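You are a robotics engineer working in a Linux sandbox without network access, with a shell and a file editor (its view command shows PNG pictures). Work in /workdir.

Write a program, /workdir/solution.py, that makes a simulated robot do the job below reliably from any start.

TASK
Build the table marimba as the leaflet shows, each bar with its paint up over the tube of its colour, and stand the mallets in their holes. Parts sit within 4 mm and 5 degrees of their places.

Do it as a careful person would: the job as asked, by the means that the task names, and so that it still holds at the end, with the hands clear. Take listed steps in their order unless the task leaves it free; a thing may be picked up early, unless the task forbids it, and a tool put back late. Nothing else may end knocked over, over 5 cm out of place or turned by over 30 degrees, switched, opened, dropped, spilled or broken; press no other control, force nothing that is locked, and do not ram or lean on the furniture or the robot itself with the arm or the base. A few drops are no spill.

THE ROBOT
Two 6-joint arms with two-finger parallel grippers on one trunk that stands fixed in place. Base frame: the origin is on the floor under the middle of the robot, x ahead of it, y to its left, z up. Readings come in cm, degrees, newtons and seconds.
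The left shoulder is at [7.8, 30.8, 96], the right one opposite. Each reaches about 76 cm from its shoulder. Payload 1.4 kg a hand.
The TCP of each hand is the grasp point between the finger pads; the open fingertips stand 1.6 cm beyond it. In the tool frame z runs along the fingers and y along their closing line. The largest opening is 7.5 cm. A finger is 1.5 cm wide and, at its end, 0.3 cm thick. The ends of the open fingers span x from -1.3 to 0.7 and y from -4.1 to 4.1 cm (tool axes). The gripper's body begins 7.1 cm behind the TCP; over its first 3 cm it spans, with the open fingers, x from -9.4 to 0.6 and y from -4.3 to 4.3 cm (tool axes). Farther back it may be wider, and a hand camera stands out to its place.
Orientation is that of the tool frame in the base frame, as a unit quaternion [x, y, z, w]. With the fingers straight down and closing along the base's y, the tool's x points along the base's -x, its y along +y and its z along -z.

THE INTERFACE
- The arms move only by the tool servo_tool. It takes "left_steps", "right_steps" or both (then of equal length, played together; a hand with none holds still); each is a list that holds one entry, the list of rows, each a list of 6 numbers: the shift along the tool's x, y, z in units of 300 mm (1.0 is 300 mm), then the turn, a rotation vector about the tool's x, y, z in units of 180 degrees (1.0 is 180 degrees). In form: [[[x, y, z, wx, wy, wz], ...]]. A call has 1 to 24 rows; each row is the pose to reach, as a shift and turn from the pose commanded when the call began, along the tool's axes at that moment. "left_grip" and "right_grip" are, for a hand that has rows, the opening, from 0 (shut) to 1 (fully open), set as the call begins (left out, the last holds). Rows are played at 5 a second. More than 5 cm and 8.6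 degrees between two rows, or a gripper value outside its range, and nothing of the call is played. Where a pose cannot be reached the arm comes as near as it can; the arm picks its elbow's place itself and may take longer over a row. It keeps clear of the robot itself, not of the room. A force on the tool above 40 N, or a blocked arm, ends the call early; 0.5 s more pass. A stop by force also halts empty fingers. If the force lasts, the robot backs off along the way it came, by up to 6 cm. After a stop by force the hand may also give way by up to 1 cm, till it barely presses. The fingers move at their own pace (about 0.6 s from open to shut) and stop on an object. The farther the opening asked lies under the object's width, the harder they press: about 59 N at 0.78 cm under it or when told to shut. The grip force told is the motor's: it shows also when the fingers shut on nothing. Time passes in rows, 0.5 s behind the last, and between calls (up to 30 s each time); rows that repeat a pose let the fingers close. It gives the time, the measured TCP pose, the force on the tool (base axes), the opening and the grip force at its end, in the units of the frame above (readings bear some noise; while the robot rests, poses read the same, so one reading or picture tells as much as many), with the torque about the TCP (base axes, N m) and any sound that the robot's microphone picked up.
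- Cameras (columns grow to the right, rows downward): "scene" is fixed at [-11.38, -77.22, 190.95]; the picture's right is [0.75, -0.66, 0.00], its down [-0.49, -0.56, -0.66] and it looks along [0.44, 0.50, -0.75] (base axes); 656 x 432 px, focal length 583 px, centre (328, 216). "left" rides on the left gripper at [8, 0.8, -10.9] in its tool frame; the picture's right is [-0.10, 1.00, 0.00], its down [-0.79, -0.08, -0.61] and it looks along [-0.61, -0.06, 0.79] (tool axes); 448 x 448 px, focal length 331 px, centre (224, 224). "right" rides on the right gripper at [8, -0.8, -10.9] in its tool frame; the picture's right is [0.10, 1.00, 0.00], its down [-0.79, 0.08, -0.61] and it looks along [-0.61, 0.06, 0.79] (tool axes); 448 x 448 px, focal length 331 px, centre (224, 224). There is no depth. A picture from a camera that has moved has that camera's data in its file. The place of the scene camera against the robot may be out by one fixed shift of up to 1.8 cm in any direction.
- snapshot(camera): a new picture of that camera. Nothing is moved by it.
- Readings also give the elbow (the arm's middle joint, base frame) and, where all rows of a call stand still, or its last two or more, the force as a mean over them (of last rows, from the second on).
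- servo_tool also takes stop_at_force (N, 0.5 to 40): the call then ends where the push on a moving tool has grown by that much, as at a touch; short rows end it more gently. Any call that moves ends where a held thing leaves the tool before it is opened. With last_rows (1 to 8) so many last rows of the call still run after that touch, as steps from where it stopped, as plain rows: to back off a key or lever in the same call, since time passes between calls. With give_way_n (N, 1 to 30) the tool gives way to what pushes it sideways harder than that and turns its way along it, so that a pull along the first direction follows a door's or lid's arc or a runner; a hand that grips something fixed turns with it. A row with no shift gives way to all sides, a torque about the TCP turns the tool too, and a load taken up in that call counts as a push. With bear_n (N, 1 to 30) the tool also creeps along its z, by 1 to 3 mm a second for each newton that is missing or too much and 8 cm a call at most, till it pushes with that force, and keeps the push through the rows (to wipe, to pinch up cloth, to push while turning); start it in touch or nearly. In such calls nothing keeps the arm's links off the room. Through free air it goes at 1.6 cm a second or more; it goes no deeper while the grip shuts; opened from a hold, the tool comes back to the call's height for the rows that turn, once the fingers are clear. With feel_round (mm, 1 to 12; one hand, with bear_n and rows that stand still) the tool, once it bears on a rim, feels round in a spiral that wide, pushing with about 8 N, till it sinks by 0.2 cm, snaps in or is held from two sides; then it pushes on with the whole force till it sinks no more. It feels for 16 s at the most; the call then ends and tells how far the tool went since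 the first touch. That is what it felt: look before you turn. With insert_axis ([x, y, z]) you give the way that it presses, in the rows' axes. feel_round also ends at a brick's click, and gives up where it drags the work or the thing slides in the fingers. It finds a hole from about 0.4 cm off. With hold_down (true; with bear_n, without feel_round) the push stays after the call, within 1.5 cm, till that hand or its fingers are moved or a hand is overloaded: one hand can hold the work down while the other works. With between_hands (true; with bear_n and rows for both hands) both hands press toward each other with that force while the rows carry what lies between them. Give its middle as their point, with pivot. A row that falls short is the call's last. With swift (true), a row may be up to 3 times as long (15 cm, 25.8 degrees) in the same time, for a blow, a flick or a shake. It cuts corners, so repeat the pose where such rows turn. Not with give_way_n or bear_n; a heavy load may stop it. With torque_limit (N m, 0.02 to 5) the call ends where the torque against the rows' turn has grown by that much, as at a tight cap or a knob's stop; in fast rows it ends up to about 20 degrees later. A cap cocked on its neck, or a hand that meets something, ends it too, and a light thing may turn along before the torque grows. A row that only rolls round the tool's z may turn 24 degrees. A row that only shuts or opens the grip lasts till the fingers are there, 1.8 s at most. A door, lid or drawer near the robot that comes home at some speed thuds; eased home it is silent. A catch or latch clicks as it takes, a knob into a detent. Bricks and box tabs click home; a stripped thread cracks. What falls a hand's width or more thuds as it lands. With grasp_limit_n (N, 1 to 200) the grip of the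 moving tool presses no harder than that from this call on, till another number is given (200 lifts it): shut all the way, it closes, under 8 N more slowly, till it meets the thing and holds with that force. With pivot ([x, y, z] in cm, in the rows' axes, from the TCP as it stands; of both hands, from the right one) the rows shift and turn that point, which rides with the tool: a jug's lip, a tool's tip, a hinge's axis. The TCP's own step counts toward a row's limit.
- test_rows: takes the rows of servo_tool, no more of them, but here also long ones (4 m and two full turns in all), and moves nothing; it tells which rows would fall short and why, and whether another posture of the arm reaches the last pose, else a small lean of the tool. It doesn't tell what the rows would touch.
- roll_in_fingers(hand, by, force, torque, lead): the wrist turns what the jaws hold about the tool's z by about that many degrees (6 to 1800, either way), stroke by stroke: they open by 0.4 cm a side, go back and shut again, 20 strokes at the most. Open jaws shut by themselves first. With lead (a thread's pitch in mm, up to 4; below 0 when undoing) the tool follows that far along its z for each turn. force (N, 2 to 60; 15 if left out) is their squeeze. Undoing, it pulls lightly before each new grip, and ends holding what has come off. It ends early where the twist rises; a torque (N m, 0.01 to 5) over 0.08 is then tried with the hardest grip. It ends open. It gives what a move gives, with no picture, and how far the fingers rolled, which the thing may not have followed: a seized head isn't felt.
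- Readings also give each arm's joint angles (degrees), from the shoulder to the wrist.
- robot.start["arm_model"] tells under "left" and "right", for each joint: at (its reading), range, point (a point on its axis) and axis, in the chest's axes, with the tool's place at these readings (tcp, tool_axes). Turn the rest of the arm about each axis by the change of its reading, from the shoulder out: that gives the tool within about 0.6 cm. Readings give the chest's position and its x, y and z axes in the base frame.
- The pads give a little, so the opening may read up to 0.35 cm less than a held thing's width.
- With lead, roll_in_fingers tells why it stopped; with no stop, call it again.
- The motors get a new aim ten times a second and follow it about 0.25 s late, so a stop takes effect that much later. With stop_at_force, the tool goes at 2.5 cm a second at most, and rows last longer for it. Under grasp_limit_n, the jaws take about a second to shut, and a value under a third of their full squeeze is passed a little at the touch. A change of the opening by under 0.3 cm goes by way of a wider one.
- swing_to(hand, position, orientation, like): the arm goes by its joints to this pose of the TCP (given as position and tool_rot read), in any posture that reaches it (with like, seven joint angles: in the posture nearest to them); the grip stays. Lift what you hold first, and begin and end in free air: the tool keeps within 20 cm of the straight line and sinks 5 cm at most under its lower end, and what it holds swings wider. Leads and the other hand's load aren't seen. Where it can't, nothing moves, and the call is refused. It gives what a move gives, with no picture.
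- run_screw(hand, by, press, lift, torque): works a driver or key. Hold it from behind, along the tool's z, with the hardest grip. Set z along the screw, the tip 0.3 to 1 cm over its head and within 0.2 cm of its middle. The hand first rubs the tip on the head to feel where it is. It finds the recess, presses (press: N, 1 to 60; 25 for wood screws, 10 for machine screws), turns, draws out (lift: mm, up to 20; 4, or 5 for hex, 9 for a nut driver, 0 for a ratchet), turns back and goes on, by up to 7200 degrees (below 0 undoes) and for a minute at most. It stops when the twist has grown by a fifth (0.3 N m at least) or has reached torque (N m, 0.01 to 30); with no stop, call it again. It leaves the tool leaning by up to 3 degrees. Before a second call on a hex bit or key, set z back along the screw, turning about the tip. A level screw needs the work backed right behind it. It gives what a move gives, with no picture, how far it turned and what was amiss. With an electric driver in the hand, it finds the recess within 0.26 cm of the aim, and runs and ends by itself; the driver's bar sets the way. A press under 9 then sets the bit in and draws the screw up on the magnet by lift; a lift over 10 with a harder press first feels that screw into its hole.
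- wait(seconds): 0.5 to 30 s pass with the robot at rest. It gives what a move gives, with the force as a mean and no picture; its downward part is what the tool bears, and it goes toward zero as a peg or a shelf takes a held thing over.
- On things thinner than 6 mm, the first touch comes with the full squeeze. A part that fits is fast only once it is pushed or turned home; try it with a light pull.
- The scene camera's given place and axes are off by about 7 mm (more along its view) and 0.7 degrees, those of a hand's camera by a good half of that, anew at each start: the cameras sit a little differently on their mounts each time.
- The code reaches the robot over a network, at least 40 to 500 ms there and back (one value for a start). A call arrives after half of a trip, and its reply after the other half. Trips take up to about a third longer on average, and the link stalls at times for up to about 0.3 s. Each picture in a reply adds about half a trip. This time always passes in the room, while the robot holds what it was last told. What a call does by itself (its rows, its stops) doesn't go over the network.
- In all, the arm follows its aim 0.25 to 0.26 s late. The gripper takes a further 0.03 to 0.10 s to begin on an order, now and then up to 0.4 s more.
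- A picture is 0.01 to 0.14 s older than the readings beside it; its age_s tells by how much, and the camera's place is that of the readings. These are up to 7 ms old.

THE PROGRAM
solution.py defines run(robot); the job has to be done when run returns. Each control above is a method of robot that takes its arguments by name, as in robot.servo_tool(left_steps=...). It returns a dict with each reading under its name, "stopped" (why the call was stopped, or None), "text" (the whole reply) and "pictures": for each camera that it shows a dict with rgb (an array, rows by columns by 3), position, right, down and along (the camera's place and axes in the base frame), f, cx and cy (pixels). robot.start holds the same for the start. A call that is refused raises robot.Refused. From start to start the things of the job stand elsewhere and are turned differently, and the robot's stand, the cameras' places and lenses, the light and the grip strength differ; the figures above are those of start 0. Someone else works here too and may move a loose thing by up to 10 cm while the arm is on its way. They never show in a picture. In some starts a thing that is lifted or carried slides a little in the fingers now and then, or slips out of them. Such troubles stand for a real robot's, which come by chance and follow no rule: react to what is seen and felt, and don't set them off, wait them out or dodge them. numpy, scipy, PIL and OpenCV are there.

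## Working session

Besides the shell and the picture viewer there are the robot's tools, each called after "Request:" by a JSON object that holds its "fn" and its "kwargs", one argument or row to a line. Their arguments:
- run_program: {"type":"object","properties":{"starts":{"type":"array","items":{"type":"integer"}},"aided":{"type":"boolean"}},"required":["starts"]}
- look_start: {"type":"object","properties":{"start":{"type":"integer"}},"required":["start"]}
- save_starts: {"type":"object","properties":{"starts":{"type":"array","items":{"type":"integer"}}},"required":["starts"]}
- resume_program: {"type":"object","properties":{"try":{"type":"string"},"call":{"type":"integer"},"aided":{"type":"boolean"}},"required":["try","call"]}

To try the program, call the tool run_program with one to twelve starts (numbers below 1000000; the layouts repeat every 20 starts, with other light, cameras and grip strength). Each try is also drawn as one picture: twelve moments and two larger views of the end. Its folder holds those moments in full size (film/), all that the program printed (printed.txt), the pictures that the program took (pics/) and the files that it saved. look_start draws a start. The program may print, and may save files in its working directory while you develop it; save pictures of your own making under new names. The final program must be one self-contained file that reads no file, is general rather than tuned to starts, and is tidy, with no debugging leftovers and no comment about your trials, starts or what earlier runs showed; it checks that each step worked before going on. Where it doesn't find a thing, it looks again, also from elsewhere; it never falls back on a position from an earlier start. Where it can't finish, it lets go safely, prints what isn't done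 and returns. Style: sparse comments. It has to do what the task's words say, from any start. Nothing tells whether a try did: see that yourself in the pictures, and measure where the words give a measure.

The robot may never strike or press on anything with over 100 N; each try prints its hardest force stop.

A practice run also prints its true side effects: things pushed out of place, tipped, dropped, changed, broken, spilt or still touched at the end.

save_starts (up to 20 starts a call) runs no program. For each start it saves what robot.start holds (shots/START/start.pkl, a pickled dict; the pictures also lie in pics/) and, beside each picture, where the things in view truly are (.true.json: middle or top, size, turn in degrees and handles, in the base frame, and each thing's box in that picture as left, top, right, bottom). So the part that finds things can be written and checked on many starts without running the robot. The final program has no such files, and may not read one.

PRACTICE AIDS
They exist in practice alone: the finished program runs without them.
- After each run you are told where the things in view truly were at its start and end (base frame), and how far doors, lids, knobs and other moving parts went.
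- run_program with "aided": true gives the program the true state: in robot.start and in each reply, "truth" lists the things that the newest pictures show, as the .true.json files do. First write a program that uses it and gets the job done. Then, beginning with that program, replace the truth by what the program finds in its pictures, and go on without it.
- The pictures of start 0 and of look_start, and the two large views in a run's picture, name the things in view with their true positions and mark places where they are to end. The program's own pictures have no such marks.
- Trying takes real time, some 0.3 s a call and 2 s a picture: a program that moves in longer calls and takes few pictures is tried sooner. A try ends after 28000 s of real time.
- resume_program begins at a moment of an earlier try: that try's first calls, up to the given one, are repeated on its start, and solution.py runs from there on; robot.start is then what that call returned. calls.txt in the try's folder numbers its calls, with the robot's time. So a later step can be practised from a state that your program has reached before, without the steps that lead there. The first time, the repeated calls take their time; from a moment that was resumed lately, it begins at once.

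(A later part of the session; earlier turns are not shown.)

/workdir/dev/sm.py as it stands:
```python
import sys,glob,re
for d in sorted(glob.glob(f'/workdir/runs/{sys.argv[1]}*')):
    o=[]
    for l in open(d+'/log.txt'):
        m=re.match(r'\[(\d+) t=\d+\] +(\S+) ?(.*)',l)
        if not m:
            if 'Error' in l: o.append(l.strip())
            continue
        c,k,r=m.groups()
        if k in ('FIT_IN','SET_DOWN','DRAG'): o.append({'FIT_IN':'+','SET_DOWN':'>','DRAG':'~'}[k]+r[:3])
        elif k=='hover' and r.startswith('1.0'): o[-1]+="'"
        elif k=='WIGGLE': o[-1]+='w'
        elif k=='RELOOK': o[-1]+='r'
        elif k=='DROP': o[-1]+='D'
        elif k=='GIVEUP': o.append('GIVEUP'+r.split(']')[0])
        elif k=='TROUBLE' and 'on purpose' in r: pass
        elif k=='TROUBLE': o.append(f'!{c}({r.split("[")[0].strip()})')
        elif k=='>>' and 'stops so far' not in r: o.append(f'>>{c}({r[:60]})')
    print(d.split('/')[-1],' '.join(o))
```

Request:
{"fn": "run_program", "kwargs": {
  "starts": [157,154,151,148,170,156,158,144,165,175,167,142]
}}

```text
start 157: the program ran to its end; ended at 1326 s after 777 calls; force stops 0; side effects: none; picture: runs/033_start157/film.png
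truly, at the start (base frame, cm): marimba frame middle [63.4, 1.8, 80.5], turned -83.0 degrees; pin rail middle [43.5, 3.1, 76.2], turned -91.0 degrees; marimba mallet middle [38.0, 13.7, 76.6], turned 9.0 degrees; pin rail middle [49.4, 6.3, 76.2], turned -90.0 degrees; marimba mallet middle [37.2, -7.1, 76.6], turned -5.0 degrees; red-rimmed bamboo tube middle [37.7, 29.2, 78.2], turned -117.0 degrees; red-tipped marimba bar middle [64.2, 39.1, 74.9], turned -7.0 degrees; orange-rimmed bamboo tube middle [44.0, 30.2, 77.8], turned -90.0 degrees; orange-tipped marimba bar middle [72.8, -33.4, 74.9], turned 10.0 degrees; yellow-rimmed bamboo tube middle [43.5, -33.5, 77.4], turned -88.0 degrees; yellow-tipped marimba bar middle [50.3, 39.6, 74.9], turned 1.0 degrees; green-rimmed bamboo tube middle [41.7, 48.9, 77.2], turned -65.0 degrees; green-tipped marimba bar middle [72.9, 36.8, 74.9], turned 1.0 degrees; teal-rimmed bamboo tube middle [42.5, -22.0, 76.9], turned -88.0 degrees; teal-tipped marimba bar middle [50.9, -29.7, 74.9], turned 6.0 degrees; blue-rimmed bamboo tube middle [42.2, 39.4, 76.6], turned -88.0 degrees
truly, at the end (base frame, cm): marimba frame middle [63.4, 1.8, 80.5], turned -83.0 degrees; pin rail middle [67.8, 2.3, 87.4], turned -86.0 degrees; marimba mallet middle [65.9, -18.0, 90.9], turned -89.0 degrees; pin rail middle [59.0, 1.2, 87.4], turned -80.0 degrees; marimba mallet middle [60.8, 21.9, 90.9], turned -38.0 degrees; red-rimmed bamboo tube middle [61.6, 17.1, 81.3], turned -126.0 degrees; red-tipped marimba bar middle [61.6, 17.2, 88.0], turned -83.0 degrees; orange-rimmed bamboo tube middle [62.1, 12.7, 81.7], turned -128.0 degrees; orange-tipped marimba bar middle [62.1, 12.7, 88.0], turned 96.0 degrees; yellow-rimmed bamboo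 tube middle [62.7, 8.4, 82.1], turned -37.0 degrees; yellow-tipped marimba bar middle [62.6, 8.2, 88.0], turned -83.0 degrees; green-tipped marimba bar middle [63.0, 3.9, 88.0], turned 97.0 degrees; teal-tipped marimba bar middle [63.7, -0.5, 88.0], turned 97.0 degrees; blue-tipped marimba bar middle [64.2, -4.7, 88.0], turned -83.0 degrees; purple-tipped marimba bar middle [64.7, -9.3, 88.0], turned -83.0 degrees; white-tipped marimba bar middle [65.3, -13.5, 88.0], turned 97.0 degrees
The marimba is built.

start 154: the program ran to its end; ended at 1264 s after 563 calls; force stops 0; side effects: none; picture: runs/033_start154/film.png
truly, at the start (base frame, cm): marimba frame middle [66.0, -1.8, 80.5], turned -104.0 degrees; pin rail middle [43.5, 0.3, 76.2], turned -89.0 degrees; marimba mallet middle [37.6, 15.7, 76.6], turned 1.0 degrees; pin rail middle [50.1, 1.7, 76.2], turned -91.0 degrees; marimba mallet middle [37.1, -5.6, 76.6], turned 4.0 degrees; red-rimmed bamboo tube middle [44.0, 36.4, 78.2], turned -90.0 degrees; red-tipped marimba bar middle [65.0, 36.5, 74.9], turned 0.0 degrees; orange-rimmed bamboo tube middle [44.3, 25.3, 77.8], turned -90.0 degrees; orange-tipped marimba bar middle [73.6, -35.9, 74.9], turned -12.0 degrees; yellow-rimmed bamboo tube middle [44.0, -38.4, 77.4], turned -90.0 degrees; yellow-tipped marimba bar middle [50.8, 36.4, 74.9], turned 5.0 degrees; green-rimmed bamboo tube middle [41.7, 47.0, 77.2], turned -105.0 degrees; green-tipped marimba bar middle [77.4, 36.3, 74.9], turned 5.0 degrees; teal-rimmed bamboo tube middle [40.8, -25.4, 76.9], turned -75.0 degrees; teal-tipped marimba bar middle [49.8, -33.9, 74.9], turned 1.0 degrees; blue-rimmed bamboo tube middle [38.4, 34.3, 76.6], turned -96.0 degrees
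truly, at the end (base frame, cm): marimba frame middle [62.9, -0.9, 80.5], turned -95.0 degrees; pin rail middle [67.3, -1.2, 87.4], turned -98.0 degrees; marimba mallet middle [37.6, 15.7, 76.6], turned 1.0 degrees; pin rail middle [58.4, -0.5, 87.4], turned -92.0 degrees; marimba mallet middle [37.1, -5.6, 76.6], turned 4.0 degrees; red-rimmed bamboo tube middle [64.1, 14.4, 81.3], turned -114.0 degrees; red-tipped marimba bar middle [64.1, 14.4, 88.0], turned -95.0 degrees; orange-rimmed bamboo tube middle [63.8, 10.1, 81.7], turned -150.0 degrees; orange-tipped marimba bar middle [68.8, -32.8, 74.9], turned -52.0 degrees; yellow-rimmed bamboo tube middle [63.5, 5.7, 82.1], turned -44.0 degrees; yellow-tipped marimba bar middle [63.3, 5.7, 88.0], turned -95.0 degrees; green-rimmed bamboo tube middle [63.0, 1.4, 82.3], turned -152.0 degrees; green-tipped marimba bar middle [63.1, 1.3, 88.0], turned -95.0 degrees; teal-rimmed bamboo tube middle [62.6, -3.1, 82.6], turned -48.0 degrees; teal-tipped marimba bar middle [49.8, -33.9, 74.9], turned 1.0 degrees; blue-rimmed bamboo tube middle [62.3, -7.5, 82.9], turned -120.0 degrees
Stopped: no way to mount the orange bar
Not in place: orange bar, teal bar, blue bar, purple bar, white bar, mallet, mallet

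start 151: the program ran to its end; ended at 1297 s after 755 calls; force stops 0; side effects: none; picture: runs/033_start151/film.png
truly, at the start (base frame, cm): marimba frame middle [64.4, -2.2, 80.5], turned -104.0 degrees; pin rail middle [43.9, -0.9, 76.2], turned -88.0 degrees; marimba mallet middle [37.8, 17.4, 76.6], turned 0.0 degrees; pin rail middle [49.2, -1.0, 76.2], turned -90.0 degrees; marimba mallet middle [36.9, -11.0, 76.6], turned 0.0 degrees; red-rimmed bamboo tube middle [44.0, 36.4, 78.2], turned -90.0 degrees; red-tipped marimba bar middle [63.8, 36.8, 74.9], turned -3.0 degrees; orange-rimmed bamboo tube middle [45.0, 24.6, 77.8], turned -93.0 degrees; orange-tipped marimba bar middle [72.1, -36.4, 74.9], turned 13.0 degrees; yellow-rimmed bamboo tube middle [44.0, -38.4, 77.4], turned -90.0 degrees; yellow-tipped marimba bar middle [51.4, 32.6, 74.9], turned 5.0 degrees; green-rimmed bamboo tube middle [37.3, 45.1, 77.2], turned -100.0 degrees; green-tipped marimba bar middle [72.3, 36.0, 74.9], turned -20.0 degrees; teal-rimmed bamboo tube middle [38.1, -27.3, 76.9], turned -91.0 degrees; teal-tipped marimba bar middle [50.1, -37.0, 74.9], turned -6.0 degrees; blue-rimmed bamboo tube middle [36.9, 34.9, 76.6], turned -92.0 degrees
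truly, at the end (base frame, cm): marimba frame middle [62.1, -1.4, 80.5], turned -97.0 degrees; pin rail middle [66.5, -2.0, 87.4], turned -99.0 degrees; marimba mallet middle [64.4, 18.4, 90.9], turned 178.0 degrees; pin rail middle [57.6, -0.9, 87.4], turned -94.0 degrees; marimba mallet middle [59.8, -21.4, 90.9], turned 35.0 degrees; red-rimmed bamboo tube middle [63.8, 13.9, 81.3], turned -117.0 degrees; red-tipped marimba bar middle [64.0, 13.9, 88.0], turned -97.0 degrees; orange-rimmed bamboo tube middle [63.3, 9.5, 81.7], turned -155.0 degrees; orange-tipped marimba bar middle [63.3, 9.4, 88.0], turned -97.0 degrees; yellow-rimmed bamboo tube middle [62.8, 5.1, 82.1], turned -40.0 degrees; yellow-tipped marimba bar middle [62.8, 5.1, 88.0], turned 82.0 degrees; green-tipped marimba bar middle [62.3, 0.8, 88.0], turned -97.0 degrees; teal-tipped marimba bar middle [61.8, -3.5, 88.0], turned 83.0 degrees; blue-tipped marimba bar middle [61.4, -7.9, 88.0], turned 83.0 degrees; purple-tipped marimba bar middle [60.9, -12.4, 88.0], turned 84.0 degrees; white-rimmed bamboo tube middle [60.3, -16.8, 83.2], turned -69.0 degrees
The marimba is built.

start 148: the program ran to its end; ended at 1294 s after 742 calls; force stops 0; side effects: none; picture: runs/033_start148/film.png
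truly, at the start (base frame, cm): marimba frame middle [57.8, 11.9, 80.5], turned -93.0 degrees; pin rail middle [41.1, 14.2, 76.2], turned -90.0 degrees; marimba mallet middle [33.8, 24.9, 76.6], turned 10.0 degrees; pin rail middle [44.9, 14.7, 76.2], turned -91.0 degrees; marimba mallet middle [34.1, 1.4, 76.6], turned 8.0 degrees; red-rimmed bamboo tube middle [39.7, 52.4, 78.2], turned -91.0 degrees; red-tipped marimba bar middle [59.2, 50.8, 74.9], turned 0.0 degrees; orange-rimmed bamboo tube middle [36.3, 38.6, 77.8], turned -77.0 degrees; orange-tipped marimba bar middle [76.4, -19.7, 74.9], turned 0.0 degrees; yellow-rimmed bamboo tube middle [37.0, -23.4, 77.4], turned -84.0 degrees; yellow-tipped marimba bar middle [46.3, 50.4, 74.9], turned 5.0 degrees; green-rimmed bamboo tube middle [38.4, 63.1, 77.2], turned -119.0 degrees; green-tipped marimba bar middle [67.0, 52.4, 74.9], turned -12.0 degrees; teal-rimmed bamboo tube middle [34.1, -11.8, 76.9], turned -91.0 degrees; teal-tipped marimba bar middle [45.7, -20.2, 74.9], turned 8.0 degrees; blue-rimmed bamboo tube middle [34.7, 46.2, 76.6], turned -109.0 degrees
truly, at the end (base frame, cm): marimba frame middle [57.8, 11.9, 80.5], turned -93.0 degrees; pin rail middle [62.2, 11.7, 87.4], turned -95.0 degrees; marimba mallet middle [56.9, -8.1, 90.9], turned -157.0 degrees; pin rail middle [53.3, 12.1, 87.4], turned -90.0 degrees; marimba mallet middle [58.7, 31.9, 90.9], turned 3.0 degrees; red-rimmed bamboo tube middle [58.4, 27.3, 81.3], turned -81.0 degrees; red-tipped marimba bar middle [58.3, 27.1, 88.0], turned -92.0 degrees; orange-rimmed bamboo tube middle [58.2, 22.9, 81.7], turned -107.0 degrees; orange-tipped marimba bar middle [58.3, 22.7, 88.0], turned 87.0 degrees; yellow-rimmed bamboo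 tube middle [58.1, 18.5, 82.1], turned -87.0 degrees; yellow-tipped marimba bar middle [58.0, 18.4, 88.0], turned -93.0 degrees; green-tipped marimba bar middle [57.8, 14.2, 88.0], turned -93.0 degrees; teal-rimmed bamboo tube middle [57.7, 9.7, 82.6], turned -91.0 degrees; teal-tipped marimba bar middle [57.6, 9.6, 88.0], turned 87.0 degrees; blue-tipped marimba bar middle [57.6, 5.1, 88.0], turned -93.0 degrees; purple-tipped marimba bar middle [57.2, 0.8, 88.0], turned 87.0 degrees
The marimba is built.

start 170: the program ran to its end; ended at 1352 s after 768 calls; force stops 0; side effects: none; picture: runs/033_start170/film.png
truly, at the start (base frame, cm): marimba frame middle [62.2, 8.4, 80.5], turned -98.0 degrees; pin rail middle [44.1, 9.9, 76.2], turned -91.0 degrees; marimba mallet middle [38.7, 20.7, 76.6], turned 5.0 degrees; pin rail middle [48.8, 9.5, 76.2], turned -89.0 degrees; marimba mallet middle [37.2, -7.0, 76.6], turned -5.0 degrees; red-rimmed bamboo tube middle [44.0, 46.4, 78.2], turned -90.0 degrees; red-tipped marimba bar middle [63.9, 45.7, 74.9], turned -5.0 degrees; orange-rimmed bamboo tube middle [45.0, 35.7, 77.8], turned -94.0 degrees; orange-tipped marimba bar middle [72.7, -28.1, 74.9], turned -5.0 degrees; yellow-rimmed bamboo tube middle [44.0, -28.4, 77.4], turned -90.0 degrees; yellow-tipped marimba bar middle [51.1, 47.5, 74.9], turned 4.0 degrees; green-rimmed bamboo tube middle [38.0, 48.1, 77.2], turned -81.0 degrees; green-tipped marimba bar middle [74.2, 47.9, 74.9], turned 7.0 degrees; teal-rimmed bamboo tube middle [44.2, -15.5, 76.9], turned -96.0 degrees; teal-tipped marimba bar middle [50.1, -26.9, 74.9], turned -3.0 degrees; blue-rimmed bamboo tube middle [37.8, 37.4, 76.6], turned -102.0 degrees
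truly, at the end (base frame, cm): marimba frame middle [62.2, 8.4, 80.5], turned -98.0 degrees; pin rail middle [66.6, 7.8, 87.4], turned -100.0 degrees; marimba mallet middle [64.9, 28.2, 90.9], turned 179.0 degrees; pin rail middle [57.8, 8.9, 87.4], turned -95.0 degrees; marimba mallet middle [59.4, -11.6, 90.9], turned 28.0 degrees; red-tipped marimba bar middle [64.4, 23.7, 88.0], turned -98.0 degrees; orange-rimmed bamboo tube middle [63.7, 19.3, 81.7], turned -157.0 degrees; orange-tipped marimba bar middle [63.7, 19.3, 88.0], turned -97.0 degrees; yellow-rimmed bamboo tube middle [63.1, 15.0, 82.1], turned -19.0 degrees; yellow-tipped marimba bar middle [63.0, 14.8, 88.0], turned -97.0 degrees; green-rimmed bamboo tube middle [62.5, 10.5, 82.3], turned -131.0 degrees; green-tipped marimba bar middle [62.4, 10.7, 88.0], turned -97.0 degrees; teal-rimmed bamboo tube middle [61.9, 6.2, 82.6], turned -105.0 degrees; teal-tipped marimba bar middle [61.8, 6.1, 88.0], turned 83.0 degrees; blue-tipped marimba bar middle [61.4, 1.7, 88.0], turned -97.0 degrees; purple-tipped marimba bar middle [60.8, -2.6, 88.0], turned 83.0 degrees
The marimba is built.

start 156: the program ran to its end; ended at 1394 s after 747 calls; force stops 0; side effects: none; picture: runs/033_start156/film.png
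truly, at the start (base frame, cm): marimba frame middle [60.7, -0.8, 80.5], turned -87.0 degrees; pin rail middle [45.5, -1.9, 76.2], turned -89.0 degrees; marimba mallet middle [38.4, 10.6, 76.6], turned 5.0 degrees; pin rail middle [49.2, -1.0, 76.2], turned -90.0 degrees; marimba mallet middle [38.7, -12.5, 76.6], turned -8.0 degrees; red-rimmed bamboo tube middle [45.0, 32.3, 78.2], turned -94.0 degrees; red-tipped marimba bar middle [62.9, 34.7, 74.9], turned 2.0 degrees; orange-rimmed bamboo tube middle [43.6, 24.7, 77.8], turned -76.0 degrees; orange-tipped marimba bar middle [70.4, -35.0, 74.9], turned -2.0 degrees; yellow-rimmed bamboo tube middle [44.0, -38.4, 77.4], turned -90.0 degrees; yellow-tipped marimba bar middle [51.0, 35.7, 74.9], turned -2.0 degrees; green-rimmed bamboo tube middle [39.9, 39.5, 77.2], turned -77.0 degrees; green-tipped marimba bar middle [72.0, 34.3, 74.9], turned 19.0 degrees; teal-rimmed bamboo tube middle [42.0, -27.1, 76.9], turned -87.0 degrees; teal-tipped marimba bar middle [49.9, -35.8, 74.9], turned -5.0 degrees; blue-rimmed bamboo tube middle [38.3, 32.4, 76.6], turned -116.0 degrees
truly, at the end (base frame, cm): marimba frame middle [60.7, -0.8, 80.5], turned -87.0 degrees; pin rail middle [65.2, -0.5, 87.4], turned -90.0 degrees; marimba mallet middle [61.7, -20.8, 90.9], turned -132.0 degrees; pin rail middle [56.2, -1.0, 87.4], turned -84.0 degrees; marimba mallet middle [59.7, 19.4, 90.9], turned -51.0 degrees; red-rimmed bamboo tube middle [59.8, 14.6, 81.3], turned -119.0 degrees; red-tipped marimba bar middle [59.9, 14.6, 88.0], turned 93.0 degrees; orange-rimmed bamboo tube middle [60.1, 10.2, 81.7], turned -110.0 degrees; orange-tipped marimba bar middle [60.1, 10.3, 88.0], turned -86.0 degrees; yellow-tipped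 marimba bar middle [60.5, 5.8, 88.0], turned 93.0 degrees; green-tipped marimba bar middle [60.5, 1.5, 88.0], turned 93.0 degrees; teal-tipped marimba bar middle [60.7, -3.1, 88.0], turned 93.0 degrees; blue-tipped marimba bar middle [61.0, -7.5, 88.0], turned 93.0 degrees; purple-tipped marimba bar middle [61.4, -11.7, 88.0], turned 93.0 degrees; white-tipped marimba bar middle [61.5, -16.1, 88.0], turned 94.0 degrees; mallet rest middle [38.5, -12.5, 75.5], turned -97.0 degrees
The marimba is built.

start 158: the program ran to its end; ended at 1209 s after 727 calls; force stops 0; side effects: none; picture: runs/033_start158/film.png
truly, at the start (base frame, cm): marimba frame middle [62.2, -3.0, 80.5], turned -86.0 degrees; pin rail middle [46.0, -2.1, 76.2], turned -90.0 degrees; marimba mallet middle [39.1, 9.0, 76.6], turned 11.0 degrees; pin rail middle [49.2, -1.0, 76.2], turned -90.0 degrees; marimba mallet middle [38.8, -13.9, 76.6], turned -7.0 degrees; red-rimmed bamboo tube middle [44.3, 36.5, 78.2], turned -86.0 degrees; red-tipped marimba bar middle [63.2, 35.5, 74.9], turned 3.0 degrees; orange-rimmed bamboo tube middle [43.2, 24.0, 77.8], turned -97.0 degrees; orange-tipped marimba bar middle [69.9, -40.8, 74.9], turned 2.0 degrees; yellow-rimmed bamboo tube middle [44.0, -38.4, 77.4], turned -90.0 degrees; yellow-tipped marimba bar middle [50.3, 35.9, 74.9], turned 0.0 degrees; green-rimmed bamboo tube middle [42.7, 45.0, 77.2], turned -117.0 degrees; green-tipped marimba bar middle [72.5, 35.6, 74.9], turned 0.0 degrees; teal-rimmed bamboo tube middle [48.6, -27.8, 76.9], turned -101.0 degrees; teal-tipped marimba bar middle [51.2, -40.1, 74.9], turned 2.0 degrees; blue-rimmed bamboo tube middle [36.9, 28.7, 76.6], turned -86.0 degrees
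truly, at the end (base frame, cm): marimba frame middle [62.2, -3.0, 80.5], turned -86.0 degrees; pin rail middle [66.6, -2.7, 87.4], turned -89.0 degrees; marimba mallet middle [63.7, -23.0, 90.9], turned -132.0 degrees; pin rail middle [57.7, -3.4, 87.4], turned -83.0 degrees; marimba mallet middle [60.7, 16.9, 90.9], turned -63.0 degrees; red-rimmed bamboo tube middle [60.9, 12.3, 81.3], turned -112.0 degrees; red-tipped marimba bar middle [61.0, 12.3, 88.0], turned -86.0 degrees; orange-rimmed bamboo tube middle [61.3, 7.9, 81.7], turned -130.0 degrees; orange-tipped marimba bar middle [61.3, 7.9, 88.0], turned 95.0 degrees; yellow-tipped marimba bar middle [61.7, 3.6, 88.0], turned -85.0 degrees; green-tipped marimba bar middle [61.9, -1.0, 88.0], turned -85.0 degrees; teal-tipped marimba bar middle [62.2, -5.2, 88.0], turned 94.0 degrees; blue-tipped marimba bar middle [62.6, -9.5, 88.0], turned 95.0 degrees; purple-tipped marimba bar middle [62.9, -14.1, 88.0], turned 94.0 degrees; white-rimmed bamboo tube middle [63.3, -18.4, 83.2], turned -107.0 degrees; white-tipped marimba bar middle [63.2, -18.5, 88.0], turned -85.0 degrees
The marimba is built.

start 144: the program ran to its end; ended at 1417 s after 820 calls; force stops 0; side effects: none; picture: runs/033_start144/film.png
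truly, at the start (base frame, cm): marimba frame middle [65.0, 4.2, 80.5], turned -81.0 degrees; pin rail middle [43.4, 4.8, 76.2], turned -91.0 degrees; marimba mallet middle [37.5, 14.7, 76.6], turned 8.0 degrees; pin rail middle [49.5, 1.4, 76.2], turned -92.0 degrees; marimba mallet middle [36.9, -6.6, 76.6], turned -4.0 degrees; red-rimmed bamboo tube middle [45.0, 40.0, 78.2], turned -83.0 degrees; red-tipped marimba bar middle [63.5, 39.2, 74.9], turned 4.0 degrees; orange-rimmed bamboo tube middle [37.2, 28.7, 77.8], turned -102.0 degrees; orange-tipped marimba bar middle [72.4, -33.4, 74.9], turned -14.0 degrees; yellow-rimmed bamboo tube middle [44.0, -33.4, 77.4], turned -90.0 degrees; yellow-tipped marimba bar middle [51.3, 41.0, 74.9], turned 2.0 degrees; green-rimmed bamboo tube middle [37.3, 49.1, 77.2], turned -88.0 degrees; green-tipped marimba bar middle [75.4, 40.9, 74.9], turned -4.0 degrees; teal-rimmed bamboo tube middle [41.9, -21.5, 76.9], turned -86.0 degrees; teal-tipped marimba bar middle [50.4, -31.4, 74.9], turned 4.0 degrees; blue-rimmed bamboo tube middle [49.3, 27.6, 76.6], turned -123.0 degrees
truly, at the end (base frame, cm): marimba frame middle [63.5, 3.5, 80.5], turned -85.0 degrees; pin rail middle [67.9, 3.9, 87.4], turned -88.0 degrees; marimba mallet middle [65.1, -16.4, 90.9], turned -80.0 degrees; pin rail middle [59.0, 3.2, 87.4], turned -82.0 degrees; marimba mallet middle [61.7, 23.7, 90.9], turned -40.0 degrees; red-rimmed bamboo tube middle [62.2, 18.9, 81.3], turned -156.0 degrees; red-tipped marimba bar middle [62.3, 19.0, 88.0], turned -85.0 degrees; orange-rimmed bamboo tube middle [62.6, 14.5, 81.7], turned -113.0 degrees; orange-tipped marimba bar middle [62.5, 14.5, 88.0], turned -85.0 degrees; yellow-tipped marimba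 bar middle [62.9, 10.2, 88.0], turned -86.0 degrees; green-tipped marimba bar middle [63.4, 5.9, 88.0], turned -85.0 degrees; teal-tipped marimba bar middle [63.6, 1.3, 88.0], turned 95.0 degrees; blue-tipped marimba bar middle [64.0, -3.1, 88.0], turned 95.0 degrees; purple-tipped marimba bar middle [64.5, -7.4, 88.0], turned -85.0 degrees; white-tipped marimba bar middle [64.8, -11.9, 88.0], turned -85.0 degrees; mallet rest middle [37.1, 14.7, 75.5], turned -82.0 degrees
The marimba is built.

start 165: the program ran to its end; ended at 1611 s after 810 calls; force stops 0; side effects: none; picture: runs/033_start165/film.png
truly, at the start (base frame, cm): marimba frame middle [63.2, 6.4, 80.5], turned -94.0 degrees; pin rail middle [44.7, 10.2, 76.2], turned -93.0 degrees; marimba mallet middle [37.6, 19.0, 76.6], turned 5.0 degrees; pin rail middle [50.9, 8.6, 76.2], turned -90.0 degrees; marimba mallet middle [36.2, -3.9, 76.6], turned 0.0 degrees; red-rimmed bamboo tube middle [44.0, 46.4, 78.2], turned -90.0 degrees; red-tipped marimba bar middle [64.2, 44.0, 74.9], turned 4.0 degrees; orange-rimmed bamboo tube middle [45.0, 36.5, 77.8], turned -90.0 degrees; orange-tipped marimba bar middle [72.0, -29.6, 74.9], turned -2.0 degrees; yellow-rimmed bamboo tube middle [45.1, -31.1, 77.4], turned -73.0 degrees; yellow-tipped marimba bar middle [51.3, 41.4, 74.9], turned -1.0 degrees; green-rimmed bamboo tube middle [45.5, 54.2, 77.2], turned -95.0 degrees; green-tipped marimba bar middle [73.3, 48.2, 74.9], turned 10.0 degrees; teal-rimmed bamboo tube middle [47.2, -16.9, 76.9], turned -63.0 degrees; teal-tipped marimba bar middle [51.0, -30.1, 74.9], turned 0.0 degrees; blue-rimmed bamboo tube middle [38.4, 33.2, 76.6], turned -109.0 degrees
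truly, at the end (base frame, cm): marimba frame middle [63.2, 6.4, 80.5], turned -94.0 degrees; pin rail middle [67.6, 6.1, 87.4], turned -97.0 degrees; marimba mallet middle [61.9, -13.5, 90.9], turned 162.0 degrees; pin rail middle [58.7, 6.7, 87.4], turned -91.0 degrees; marimba mallet middle [64.5, 26.3, 90.9], turned -8.0 degrees; red-tipped marimba bar middle [64.2, 21.8, 88.0], turned -94.0 degrees; orange-tipped marimba bar middle [63.9, 17.3, 88.0], turned 86.0 degrees; yellow-tipped marimba bar middle [63.6, 12.9, 88.0], turned -94.0 degrees; green-tipped marimba bar middle [63.3, 8.7, 88.0], turned -94.0 degrees; teal-tipped marimba bar middle [63.1, 4.2, 88.0], turned 86.0 degrees; blue-tipped marimba bar middle [62.7, -0.3, 88.0], turned -94.0 degrees; purple-tipped marimba bar middle [62.3, -4.6, 88.0], turned 87.0 degrees; white-rimmed bamboo tube middle [62.2, -9.0, 83.2], turned -90.0 degrees; white-tipped marimba bar middle [62.1, -9.1, 88.0], turned -94.0 degrees; mallet rest middle [37.7, 19.1, 75.5], turned -84.0 degrees
The marimba is built.

start 175: the program ran to its end; ended at 1863 s after 959 calls; force stops 0; side effects: none; picture: runs/033_start175/film.png
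truly, at the start (base frame, cm): marimba frame middle [66.4, 0.2, 80.5], turned -85.0 degrees; pin rail middle [44.4, -0.8, 76.2], turned -86.0 degrees; marimba mallet middle [38.0, 12.4, 76.6], turned 0.0 degrees; pin rail middle [52.3, -3.6, 76.2], turned -92.0 degrees; marimba mallet middle [38.4, -17.7, 76.6], turned -1.0 degrees; red-rimmed bamboo tube middle [44.0, 36.4, 78.2], turned -90.0 degrees; red-tipped marimba bar middle [64.0, 34.7, 74.9], turned -6.0 degrees; orange-rimmed bamboo tube middle [44.0, 25.2, 77.8], turned -90.0 degrees; orange-tipped marimba bar middle [73.9, -33.3, 74.9], turned -27.0 degrees; yellow-rimmed bamboo tube middle [43.9, -38.2, 77.4], turned -90.0 degrees; yellow-tipped marimba bar middle [50.4, 33.8, 74.9], turned 6.0 degrees; green-rimmed bamboo tube middle [47.9, 48.1, 77.2], turned -117.0 degrees; green-tipped marimba bar middle [72.7, 32.8, 74.9], turned 2.0 degrees; teal-rimmed bamboo tube middle [45.4, -26.6, 76.9], turned -92.0 degrees; teal-tipped marimba bar middle [50.8, -39.6, 74.9], turned 6.0 degrees; blue-rimmed bamboo tube middle [37.6, 29.4, 76.6], turned -94.0 degrees
truly, at the end (base frame, cm): marimba frame middle [66.4, 0.2, 80.5], turned -85.0 degrees; pin rail middle [70.8, 0.7, 87.4], turned -88.0 degrees; marimba mallet middle [64.6, 20.1, 90.9], turned -179.0 degrees; pin rail middle [61.9, -0.2, 87.4], turned -82.0 degrees; marimba mallet middle [68.4, -19.8, 90.9], turned 33.0 degrees; red-rimmed bamboo tube middle [65.0, 15.5, 81.3], turned -108.0 degrees; red-tipped marimba bar middle [64.9, 15.6, 88.0], turned -84.0 degrees; orange-rimmed bamboo tube middle [65.4, 11.2, 81.7], turned -127.0 degrees; orange-tipped marimba bar middle [65.3, 11.1, 88.0], turned -85.0 degrees; yellow-tipped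 marimba bar middle [65.7, 6.8, 88.0], turned 95.0 degrees; green-tipped marimba bar middle [66.1, 2.5, 88.0], turned 96.0 degrees; teal-tipped marimba bar middle [66.5, -2.0, 88.0], turned 95.0 degrees; blue-tipped marimba bar middle [67.0, -6.2, 88.0], turned 96.0 degrees; purple-tipped marimba bar middle [67.4, -10.7, 88.0], turned -85.0 degrees; white-rimmed bamboo tube middle [67.8, -15.1, 83.2], turned -60.0 degrees; white-tipped marimba bar middle [67.7, -15.2, 88.0], turned 96.0 degrees
The marimba is built.

start 167: the program ran to its end; ended at 1217 s after 756 calls; force stops 0; side effects: none; picture: runs/033_start167/film.png
truly, at the start (base frame, cm): marimba frame middle [64.0, -0.5, 80.5], turned -98.0 degrees; pin rail middle [46.0, -0.6, 76.2], turned -90.0 degrees; marimba mallet middle [38.9, 8.6, 76.6], turned -4.0 degrees; pin rail middle [49.8, -0.9, 76.2], turned -92.0 degrees; marimba mallet middle [40.3, -13.9, 76.6], turned 5.0 degrees; red-rimmed bamboo tube middle [44.0, 36.4, 78.2], turned -90.0 degrees; red-tipped marimba bar middle [64.7, 37.5, 74.9], turned 1.0 degrees; orange-rimmed bamboo tube middle [44.4, 24.4, 77.8], turned -94.0 degrees; orange-tipped marimba bar middle [70.2, -40.3, 74.9], turned 4.0 degrees; yellow-rimmed bamboo tube middle [44.0, -38.4, 77.4], turned -90.0 degrees; yellow-tipped marimba bar middle [50.0, 34.0, 74.9], turned 2.0 degrees; green-rimmed bamboo tube middle [38.1, 44.4, 77.2], turned -113.0 degrees; green-tipped marimba bar middle [78.0, 36.3, 74.9], turned -13.0 degrees; teal-rimmed bamboo tube middle [44.0, -27.2, 76.9], turned -90.0 degrees; teal-tipped marimba bar middle [51.1, -32.7, 74.9], turned -8.0 degrees; blue-rimmed bamboo tube middle [39.7, 30.1, 76.6], turned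 -91.0 degrees
truly, at the end (base frame, cm): marimba frame middle [64.0, -0.4, 80.5], turned -98.0 degrees; pin rail middle [68.4, -1.0, 87.4], turned -100.0 degrees; marimba mallet middle [66.6, 19.4, 90.9], turned -174.0 degrees; pin rail middle [59.5, 0.2, 87.4], turned -95.0 degrees; marimba mallet middle [61.4, -20.3, 90.9], turned 27.0 degrees; red-rimmed bamboo tube middle [65.9, 14.9, 81.3], turned -153.0 degrees; red-tipped marimba bar middle [65.9, 15.0, 88.0], turned -97.0 degrees; orange-rimmed bamboo tube middle [65.3, 10.4, 81.7], turned -105.0 degrees; orange-tipped marimba bar middle [65.4, 10.4, 88.0], turned 82.0 degrees; yellow-rimmed bamboo tube middle [64.8, 6.1, 82.1], turned -50.0 degrees; yellow-tipped marimba bar middle [64.8, 6.2, 88.0], turned -98.0 degrees; green-tipped marimba bar middle [64.3, 1.9, 88.0], turned -98.0 degrees; teal-tipped marimba bar middle [63.8, -2.5, 88.0], turned -98.0 degrees; blue-tipped marimba bar middle [62.9, -7.0, 88.0], turned 82.0 degrees; purple-tipped marimba bar middle [62.5, -11.3, 88.0], turned -97.0 degrees; white-tipped marimba bar middle [61.9, -15.6, 88.0], turned -97.0 degrees
The marimba is built.

start 142: the program ran to its end; ended at 1402 s after 771 calls; force stops 0; side effects: none; picture: runs/033_start142/film.png
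truly, at the start (base frame, cm): marimba frame middle [62.3, 1.1, 80.5], turned -86.0 degrees; pin rail middle [45.0, -1.8, 76.2], turned -88.0 degrees; marimba mallet middle [38.2, 11.9, 76.6], turned 7.0 degrees; pin rail middle [50.2, -2.2, 76.2], turned -89.0 degrees; marimba mallet middle [36.5, -15.0, 76.6], turned -1.0 degrees; red-rimmed bamboo tube middle [44.0, 36.4, 78.2], turned -90.0 degrees; red-tipped marimba bar middle [64.2, 35.1, 74.9], turned 7.0 degrees; orange-rimmed bamboo tube middle [49.0, 23.9, 77.8], turned -86.0 degrees; orange-tipped marimba bar middle [70.4, -40.9, 74.9], turned 2.0 degrees; yellow-rimmed bamboo tube middle [44.0, -38.4, 77.4], turned -90.0 degrees; yellow-tipped marimba bar middle [50.3, 37.8, 74.9], turned -3.0 degrees; green-rimmed bamboo tube middle [44.2, 42.4, 77.2], turned -90.0 degrees; green-tipped marimba bar middle [74.9, 34.7, 74.9], turned -16.0 degrees; teal-rimmed bamboo tube middle [45.3, -27.6, 76.9], turned -89.0 degrees; teal-tipped marimba bar middle [50.9, -33.5, 74.9], turned -2.0 degrees; blue-rimmed bamboo tube middle [41.5, 30.7, 76.6], turned -92.0 degrees
truly, at the end (base frame, cm): marimba frame middle [62.3, 1.1, 80.5], turned -86.0 degrees; pin rail middle [66.7, 1.4, 87.4], turned -89.0 degrees; marimba mallet middle [60.5, 21.1, 90.9], turned 157.0 degrees; pin rail middle [57.8, 0.7, 87.4], turned -83.0 degrees; marimba mallet middle [63.8, -18.9, 90.9], turned 29.0 degrees; red-rimmed bamboo tube middle [61.1, 16.4, 81.3], turned -120.0 degrees; red-tipped marimba bar middle [61.1, 16.5, 88.0], turned 94.0 degrees; orange-rimmed bamboo tube middle [61.5, 12.0, 81.7], turned -125.0 degrees; orange-tipped marimba bar middle [61.4, 12.0, 88.0], turned 94.0 degrees; yellow-tipped marimba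 bar middle [61.8, 7.6, 88.0], turned -87.0 degrees; green-tipped marimba bar middle [62.2, 3.4, 88.0], turned 94.0 degrees; teal-tipped marimba bar middle [62.4, -1.2, 88.0], turned -86.0 degrees; blue-tipped marimba bar middle [62.8, -5.4, 88.0], turned 94.0 degrees; purple-tipped marimba bar middle [63.1, -9.9, 88.0], turned 94.0 degrees; white-rimmed bamboo tube middle [63.4, -14.2, 83.2], turned 1.0 degrees; white-tipped marimba bar middle [63.5, -14.4, 88.0], turned -86.0 degrees
The marimba is built.
```

```bash
cd /workdir/dev; python sm.py 033 | cut -c1-400; grep -n "DRAG\|TROUBLE\|SET_DOWN\|FIT_IN\|SEARCH\|RECOVER\|LOCATE\|CHECKPOINT" ../runs/033_start154/log.txt | tail -n 60 | cut -c1-260
```

```text
033_start142 +red' +gre' +ora' +yel'w +pur'w +whi'w +tea' +blu'w +rai' +rai' +yel' >pur ~red +red' >whi ~blu >blu ~ora >ora +ora' ~gre +gre' +whi !564(the white bar has moved) +blu'w' +whi' +tea' +pur'w' +mal' >mal +mal'
033_start144 +ora' +gre' +red' +yel'w +whi' +tea' +pur' +blu' +rai'w +rai'w +yel' >pur ~red +red >>421(stopped in row 4 (left hand): the held thing left the tool; ) !421(an arm was stopped on its way) +red' >whi ~blu >blu ~ora >ora +ora' ~gre +gre' +whi' +blu' >pur +pur' >tea +tea' +mal'w +mal'w
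033_start148 +ora' +gre' +red'w +yel' +tea' +blu' +whi' +pur' +rai'w +rai'w'w +yel' +red' ~gre +gre >>389(stopped in row 15 (left hand): the held thing left the tool;) !389(an arm was stopped on its way) +gre' >whi >>436(stopped in row 17 (right hand): the held thing left the tool) !436(an arm was stopped on its way) >whi ~blu >blu ~ora >ora +ora' +blu' +whi' +tea' +pur'w' +mal' +mal'w
033_start151 +red' +gre' +ora' +yel'r +whi' +pur' +tea' +blu' +rai' +rai'w +yel' >pur ~red +red' >whi >>406(stopped in row 7 (right hand): the held thing left the tool;) !406(an arm was stopped on its way) >whi ~blu ~ora >ora +ora' ~gre +gre' +whi' +blu >>583(stopped in row 8 (right hand): the held thing left the tool;) !583(an arm was stopped on its way) +blu' +tea'w >pur +pur' +mal' +mal'
033_start154 +red' +gre' +ora' +yel' +whi'w +pur' +tea'w +blu' +rai'w +rai'w +yel' >pur ~red +red' >whi ~blu >blu ~ora ~gre +gre' !525(no way to mount the orange bar) !530(no way to mount the orange bar) !534(no way to mount the orange bar) !538(no way to mount the orange bar) !542(no way to mount the orange bar) !546(no way to mount the orange bar) !550(no way to mount the orange bar) !554(no way
033_start156 +red' +gre' +ora'w +yel' +whi' +pur'w +blur' +tea' +rai' +rai' >yel +yel' >pur ~red ~red +red' >whi ~blu >blu ~ora >ora +ora' ~gre +gre' +whi' +blu' +tea' +pur' +mal' +mal'
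033_start157 +red' +ora' +gre' +yel'w +whi'w +tea' +pur'w +blu' +rai'w +rai'w +yel' >pur ~red +red' ~gre +gre'w' >tea ~whi >whi ~blu >blu ~ora >ora +ora'w +whi' +blu' +tea' >pur +pur' +mal' +mal'
033_start158 +red' +ora' +gre' +yel' +whi'w +pur !144(the purple tube has moved) +pur' +blu'w +tea' +rai' +rai'w +yel' >pur >>339(stopped in row 18 (left hand): the held thing left the tool;) !339(an arm was stopped on its way) ~red +red' >whi >>394(stopped in row 4 (right hand): the held thing left the tool;) !394(an arm was stopped on its way) >whi ~blu >blu ~ora +ora' ~gre +gre' +whi' +blu' +pu
033_start165 +red' +gre !73(the green tube is not in sight) +gre' +ora' >yel +yel'w +whi' +pur' +blu' +tea' +rai' +rai'w +yel' >pur ~red +red' >whi !466(the white bar is not between the fingers) ~blu >blu ~ora >ora +ora' ~gre +gre' +whi'w +blu'w +pur' >tea +tea'w +mal'w +mal'
033_start167 +ora' +gre' +red' +yel'w +whi' +pur' +tea'w +blu' +rai'w +rai'w +yel' >pur ~red +red' >whi ~blu >blu ~ora >ora +ora'w ~gre ~gre ~gre +gre'w'w +whi'w +blu' +purr' +tea' +mal'w +mal'
033_start170 +gre' +red' +ora' +yel' +whi' +blu'w +pur'w +tea' +rai' +rai'w +yel' >pur ~red !347(the red bar is not in sight) ~red +red' ~gre +gre' >whi ~blu >blu ~ora >ora +ora'w +whi' +pur' >blu +blu' >tea +tea' +mal' +mal'w'
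033_start175 +red' +ora' +gre'w +yel' +whi'w +blu'w +pur' +tea'w +rai'w +rai'w >yel +yel' >pur !362(the purple bar has moved) >pur ~red +red' ~gre ~gre +gre' >whi ~blu >blu ~ora >ora +ora' +whi' +blu' +tea' >pur +pur'w +mal'w'w'w'w'w'w'w'w !833(the mallet does not go in) +mal'w'w'w'w'w'w +mal'
455:[350 t=681] CHECKPOINT 350 advance
456:[350 t=681] SET_DOWN purple bar at [57.34 30.07 74.08] yaw 91 left score 0.43 tilt 15 hold [0.   0.   1.89] goal [46.   24.   74.08] yaw 135
474:[370 t=727] CHECKPOINT 370 advance
475:[370 t=727] DRAG red bar at [65.32 36.2  74.06] yaw 90 score 0.24 n 5 push -1.3 tilt 33 q [  0.  75.  24.  49.  -8. -12.] -> [61.51 37.42] -125
487:[381 t=757] SEARCH red bar
490:[383 t=759] CHECKPOINT 383 advance
491:[383 t=759] FIT_IN red bar at [61.5  37.22 74.08] left score 0.94 tilt 40 hold [-1.25  0.    1.78] goal [64.42 14.06 87.12] yaw -5
519:[408 t=807] CHECKPOINT 408 advance
520:[408 t=807] SET_DOWN white bar at [ 56.03 -35.66  74.09] yaw 92 right score 0.86 tilt 15 hold [0.   0.   1.89] goal [ 42.   -26.    74.09] yaw 90
539:[428 t=859] CHECKPOINT 428 advance
540:[428 t=859] DRAG blue bar at [ 64.27 -33.92  74.09] yaw 98 score 0.29 n 5 push -1.3 tilt 29 q [ 2. 74. 25. 53. -3. -5.] -> [ 61.42 -35.27] 133
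552:[440 t=894] SEARCH blue bar
555:[442 t=897] CHECKPOINT 442 advance
556:[442 t=897] SET_DOWN blue bar at [ 61.12 -34.93  74.1 ] yaw 127 right score 0.82 tilt 25 hold [ 1.25 -0.    1.88] goal [50.  -2.  74.1] yaw -105
574:[463 t=954] CHECKPOINT 463 advance
575:[463 t=954] DRAG orange bar at [ 73.59 -36.45  74.04] yaw 78 score 0.11 n 7 push -1.3 tilt 49 q [-12.  79.  29.  24. -10. -69.] -> [ 69.28 -33.22] -152
589:[477 t=991] SEARCH orange bar
592:[479 t=997] CHECKPOINT 479 advance
593:[479 t=997] DRAG green bar at [77.77 35.94 74.04] yaw 94 score 0.06 n 10 push -1.3 tilt 61 q [ -1.  89.  22.   9. -13. -97.] -> [71.71 40.31] -166
611:[497 t=1048] SEARCH green bar
614:[499 t=1054] CHECKPOINT 499 advance
615:[499 t=1054] FIT_IN green bar at [70.66 40.6  74.11] left score 0.33 tilt 40 hold [-5.    0.    1.78] goal [63.19  0.91 87.14] yaw -5
645:[525 t=1101] CHECKPOINT 525 advance
646:[525 t=1101] TROUBLE no way to mount the orange bar
647:[525 t=1101] RECOVER 
649:[527 t=1114] SEARCH orange bar
653:[530 t=1124] CHECKPOINT 530 advance
654:[530 t=1124] TROUBLE no way to mount the orange bar
655:[530 t=1124] RECOVER 
657:[532 t=1138] SEARCH orange bar
660:[534 t=1140] CHECKPOINT 534 advance
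661:[534 t=1140] TROUBLE no way to mount the orange bar
662:[534 t=1140] RECOVER 
664:[536 t=1154] SEARCH orange bar
667:[538 t=1156] CHECKPOINT 538 advance
668:[538 t=1156] TROUBLE no way to mount the orange bar
669:[538 t=1156] RECOVER 
671:[540 t=1170] SEARCH orange bar
674:[542 t=1172] CHECKPOINT 542 advance
675:[542 t=1172] TROUBLE no way to mount the orange bar
676:[542 t=1172] RECOVER 
678:[544 t=1185] SEARCH orange bar
681:[546 t=1187] CHECKPOINT 546 advance
682:[546 t=1187] TROUBLE no way to mount the orange bar
683:[546 t=1187] RECOVER 
685:[548 t=1201] SEARCH orange bar
688:[550 t=1203] CHECKPOINT 550 advance
689:[550 t=1203] TROUBLE no way to mount the orange bar
690:[550 t=1203] RECOVER 
692:[552 t=1216] SEARCH orange bar
695:[554 t=1218] CHECKPOINT 554 advance
696:[554 t=1218] TROUBLE no way to mount the orange bar
697:[554 t=1218] RECOVER 
699:[556 t=1232] SEARCH orange bar
702:[558 t=1234] CHECKPOINT 558 advance
703:[558 t=1234] TROUBLE no way to mount the orange bar
704:[558 t=1234] RECOVER 
706:[560 t=1247] SEARCH orange bar
709:[562 t=1249] CHECKPOINT 562 advance
710:[562 t=1249] TROUBLE no way to mount the orange bar
```

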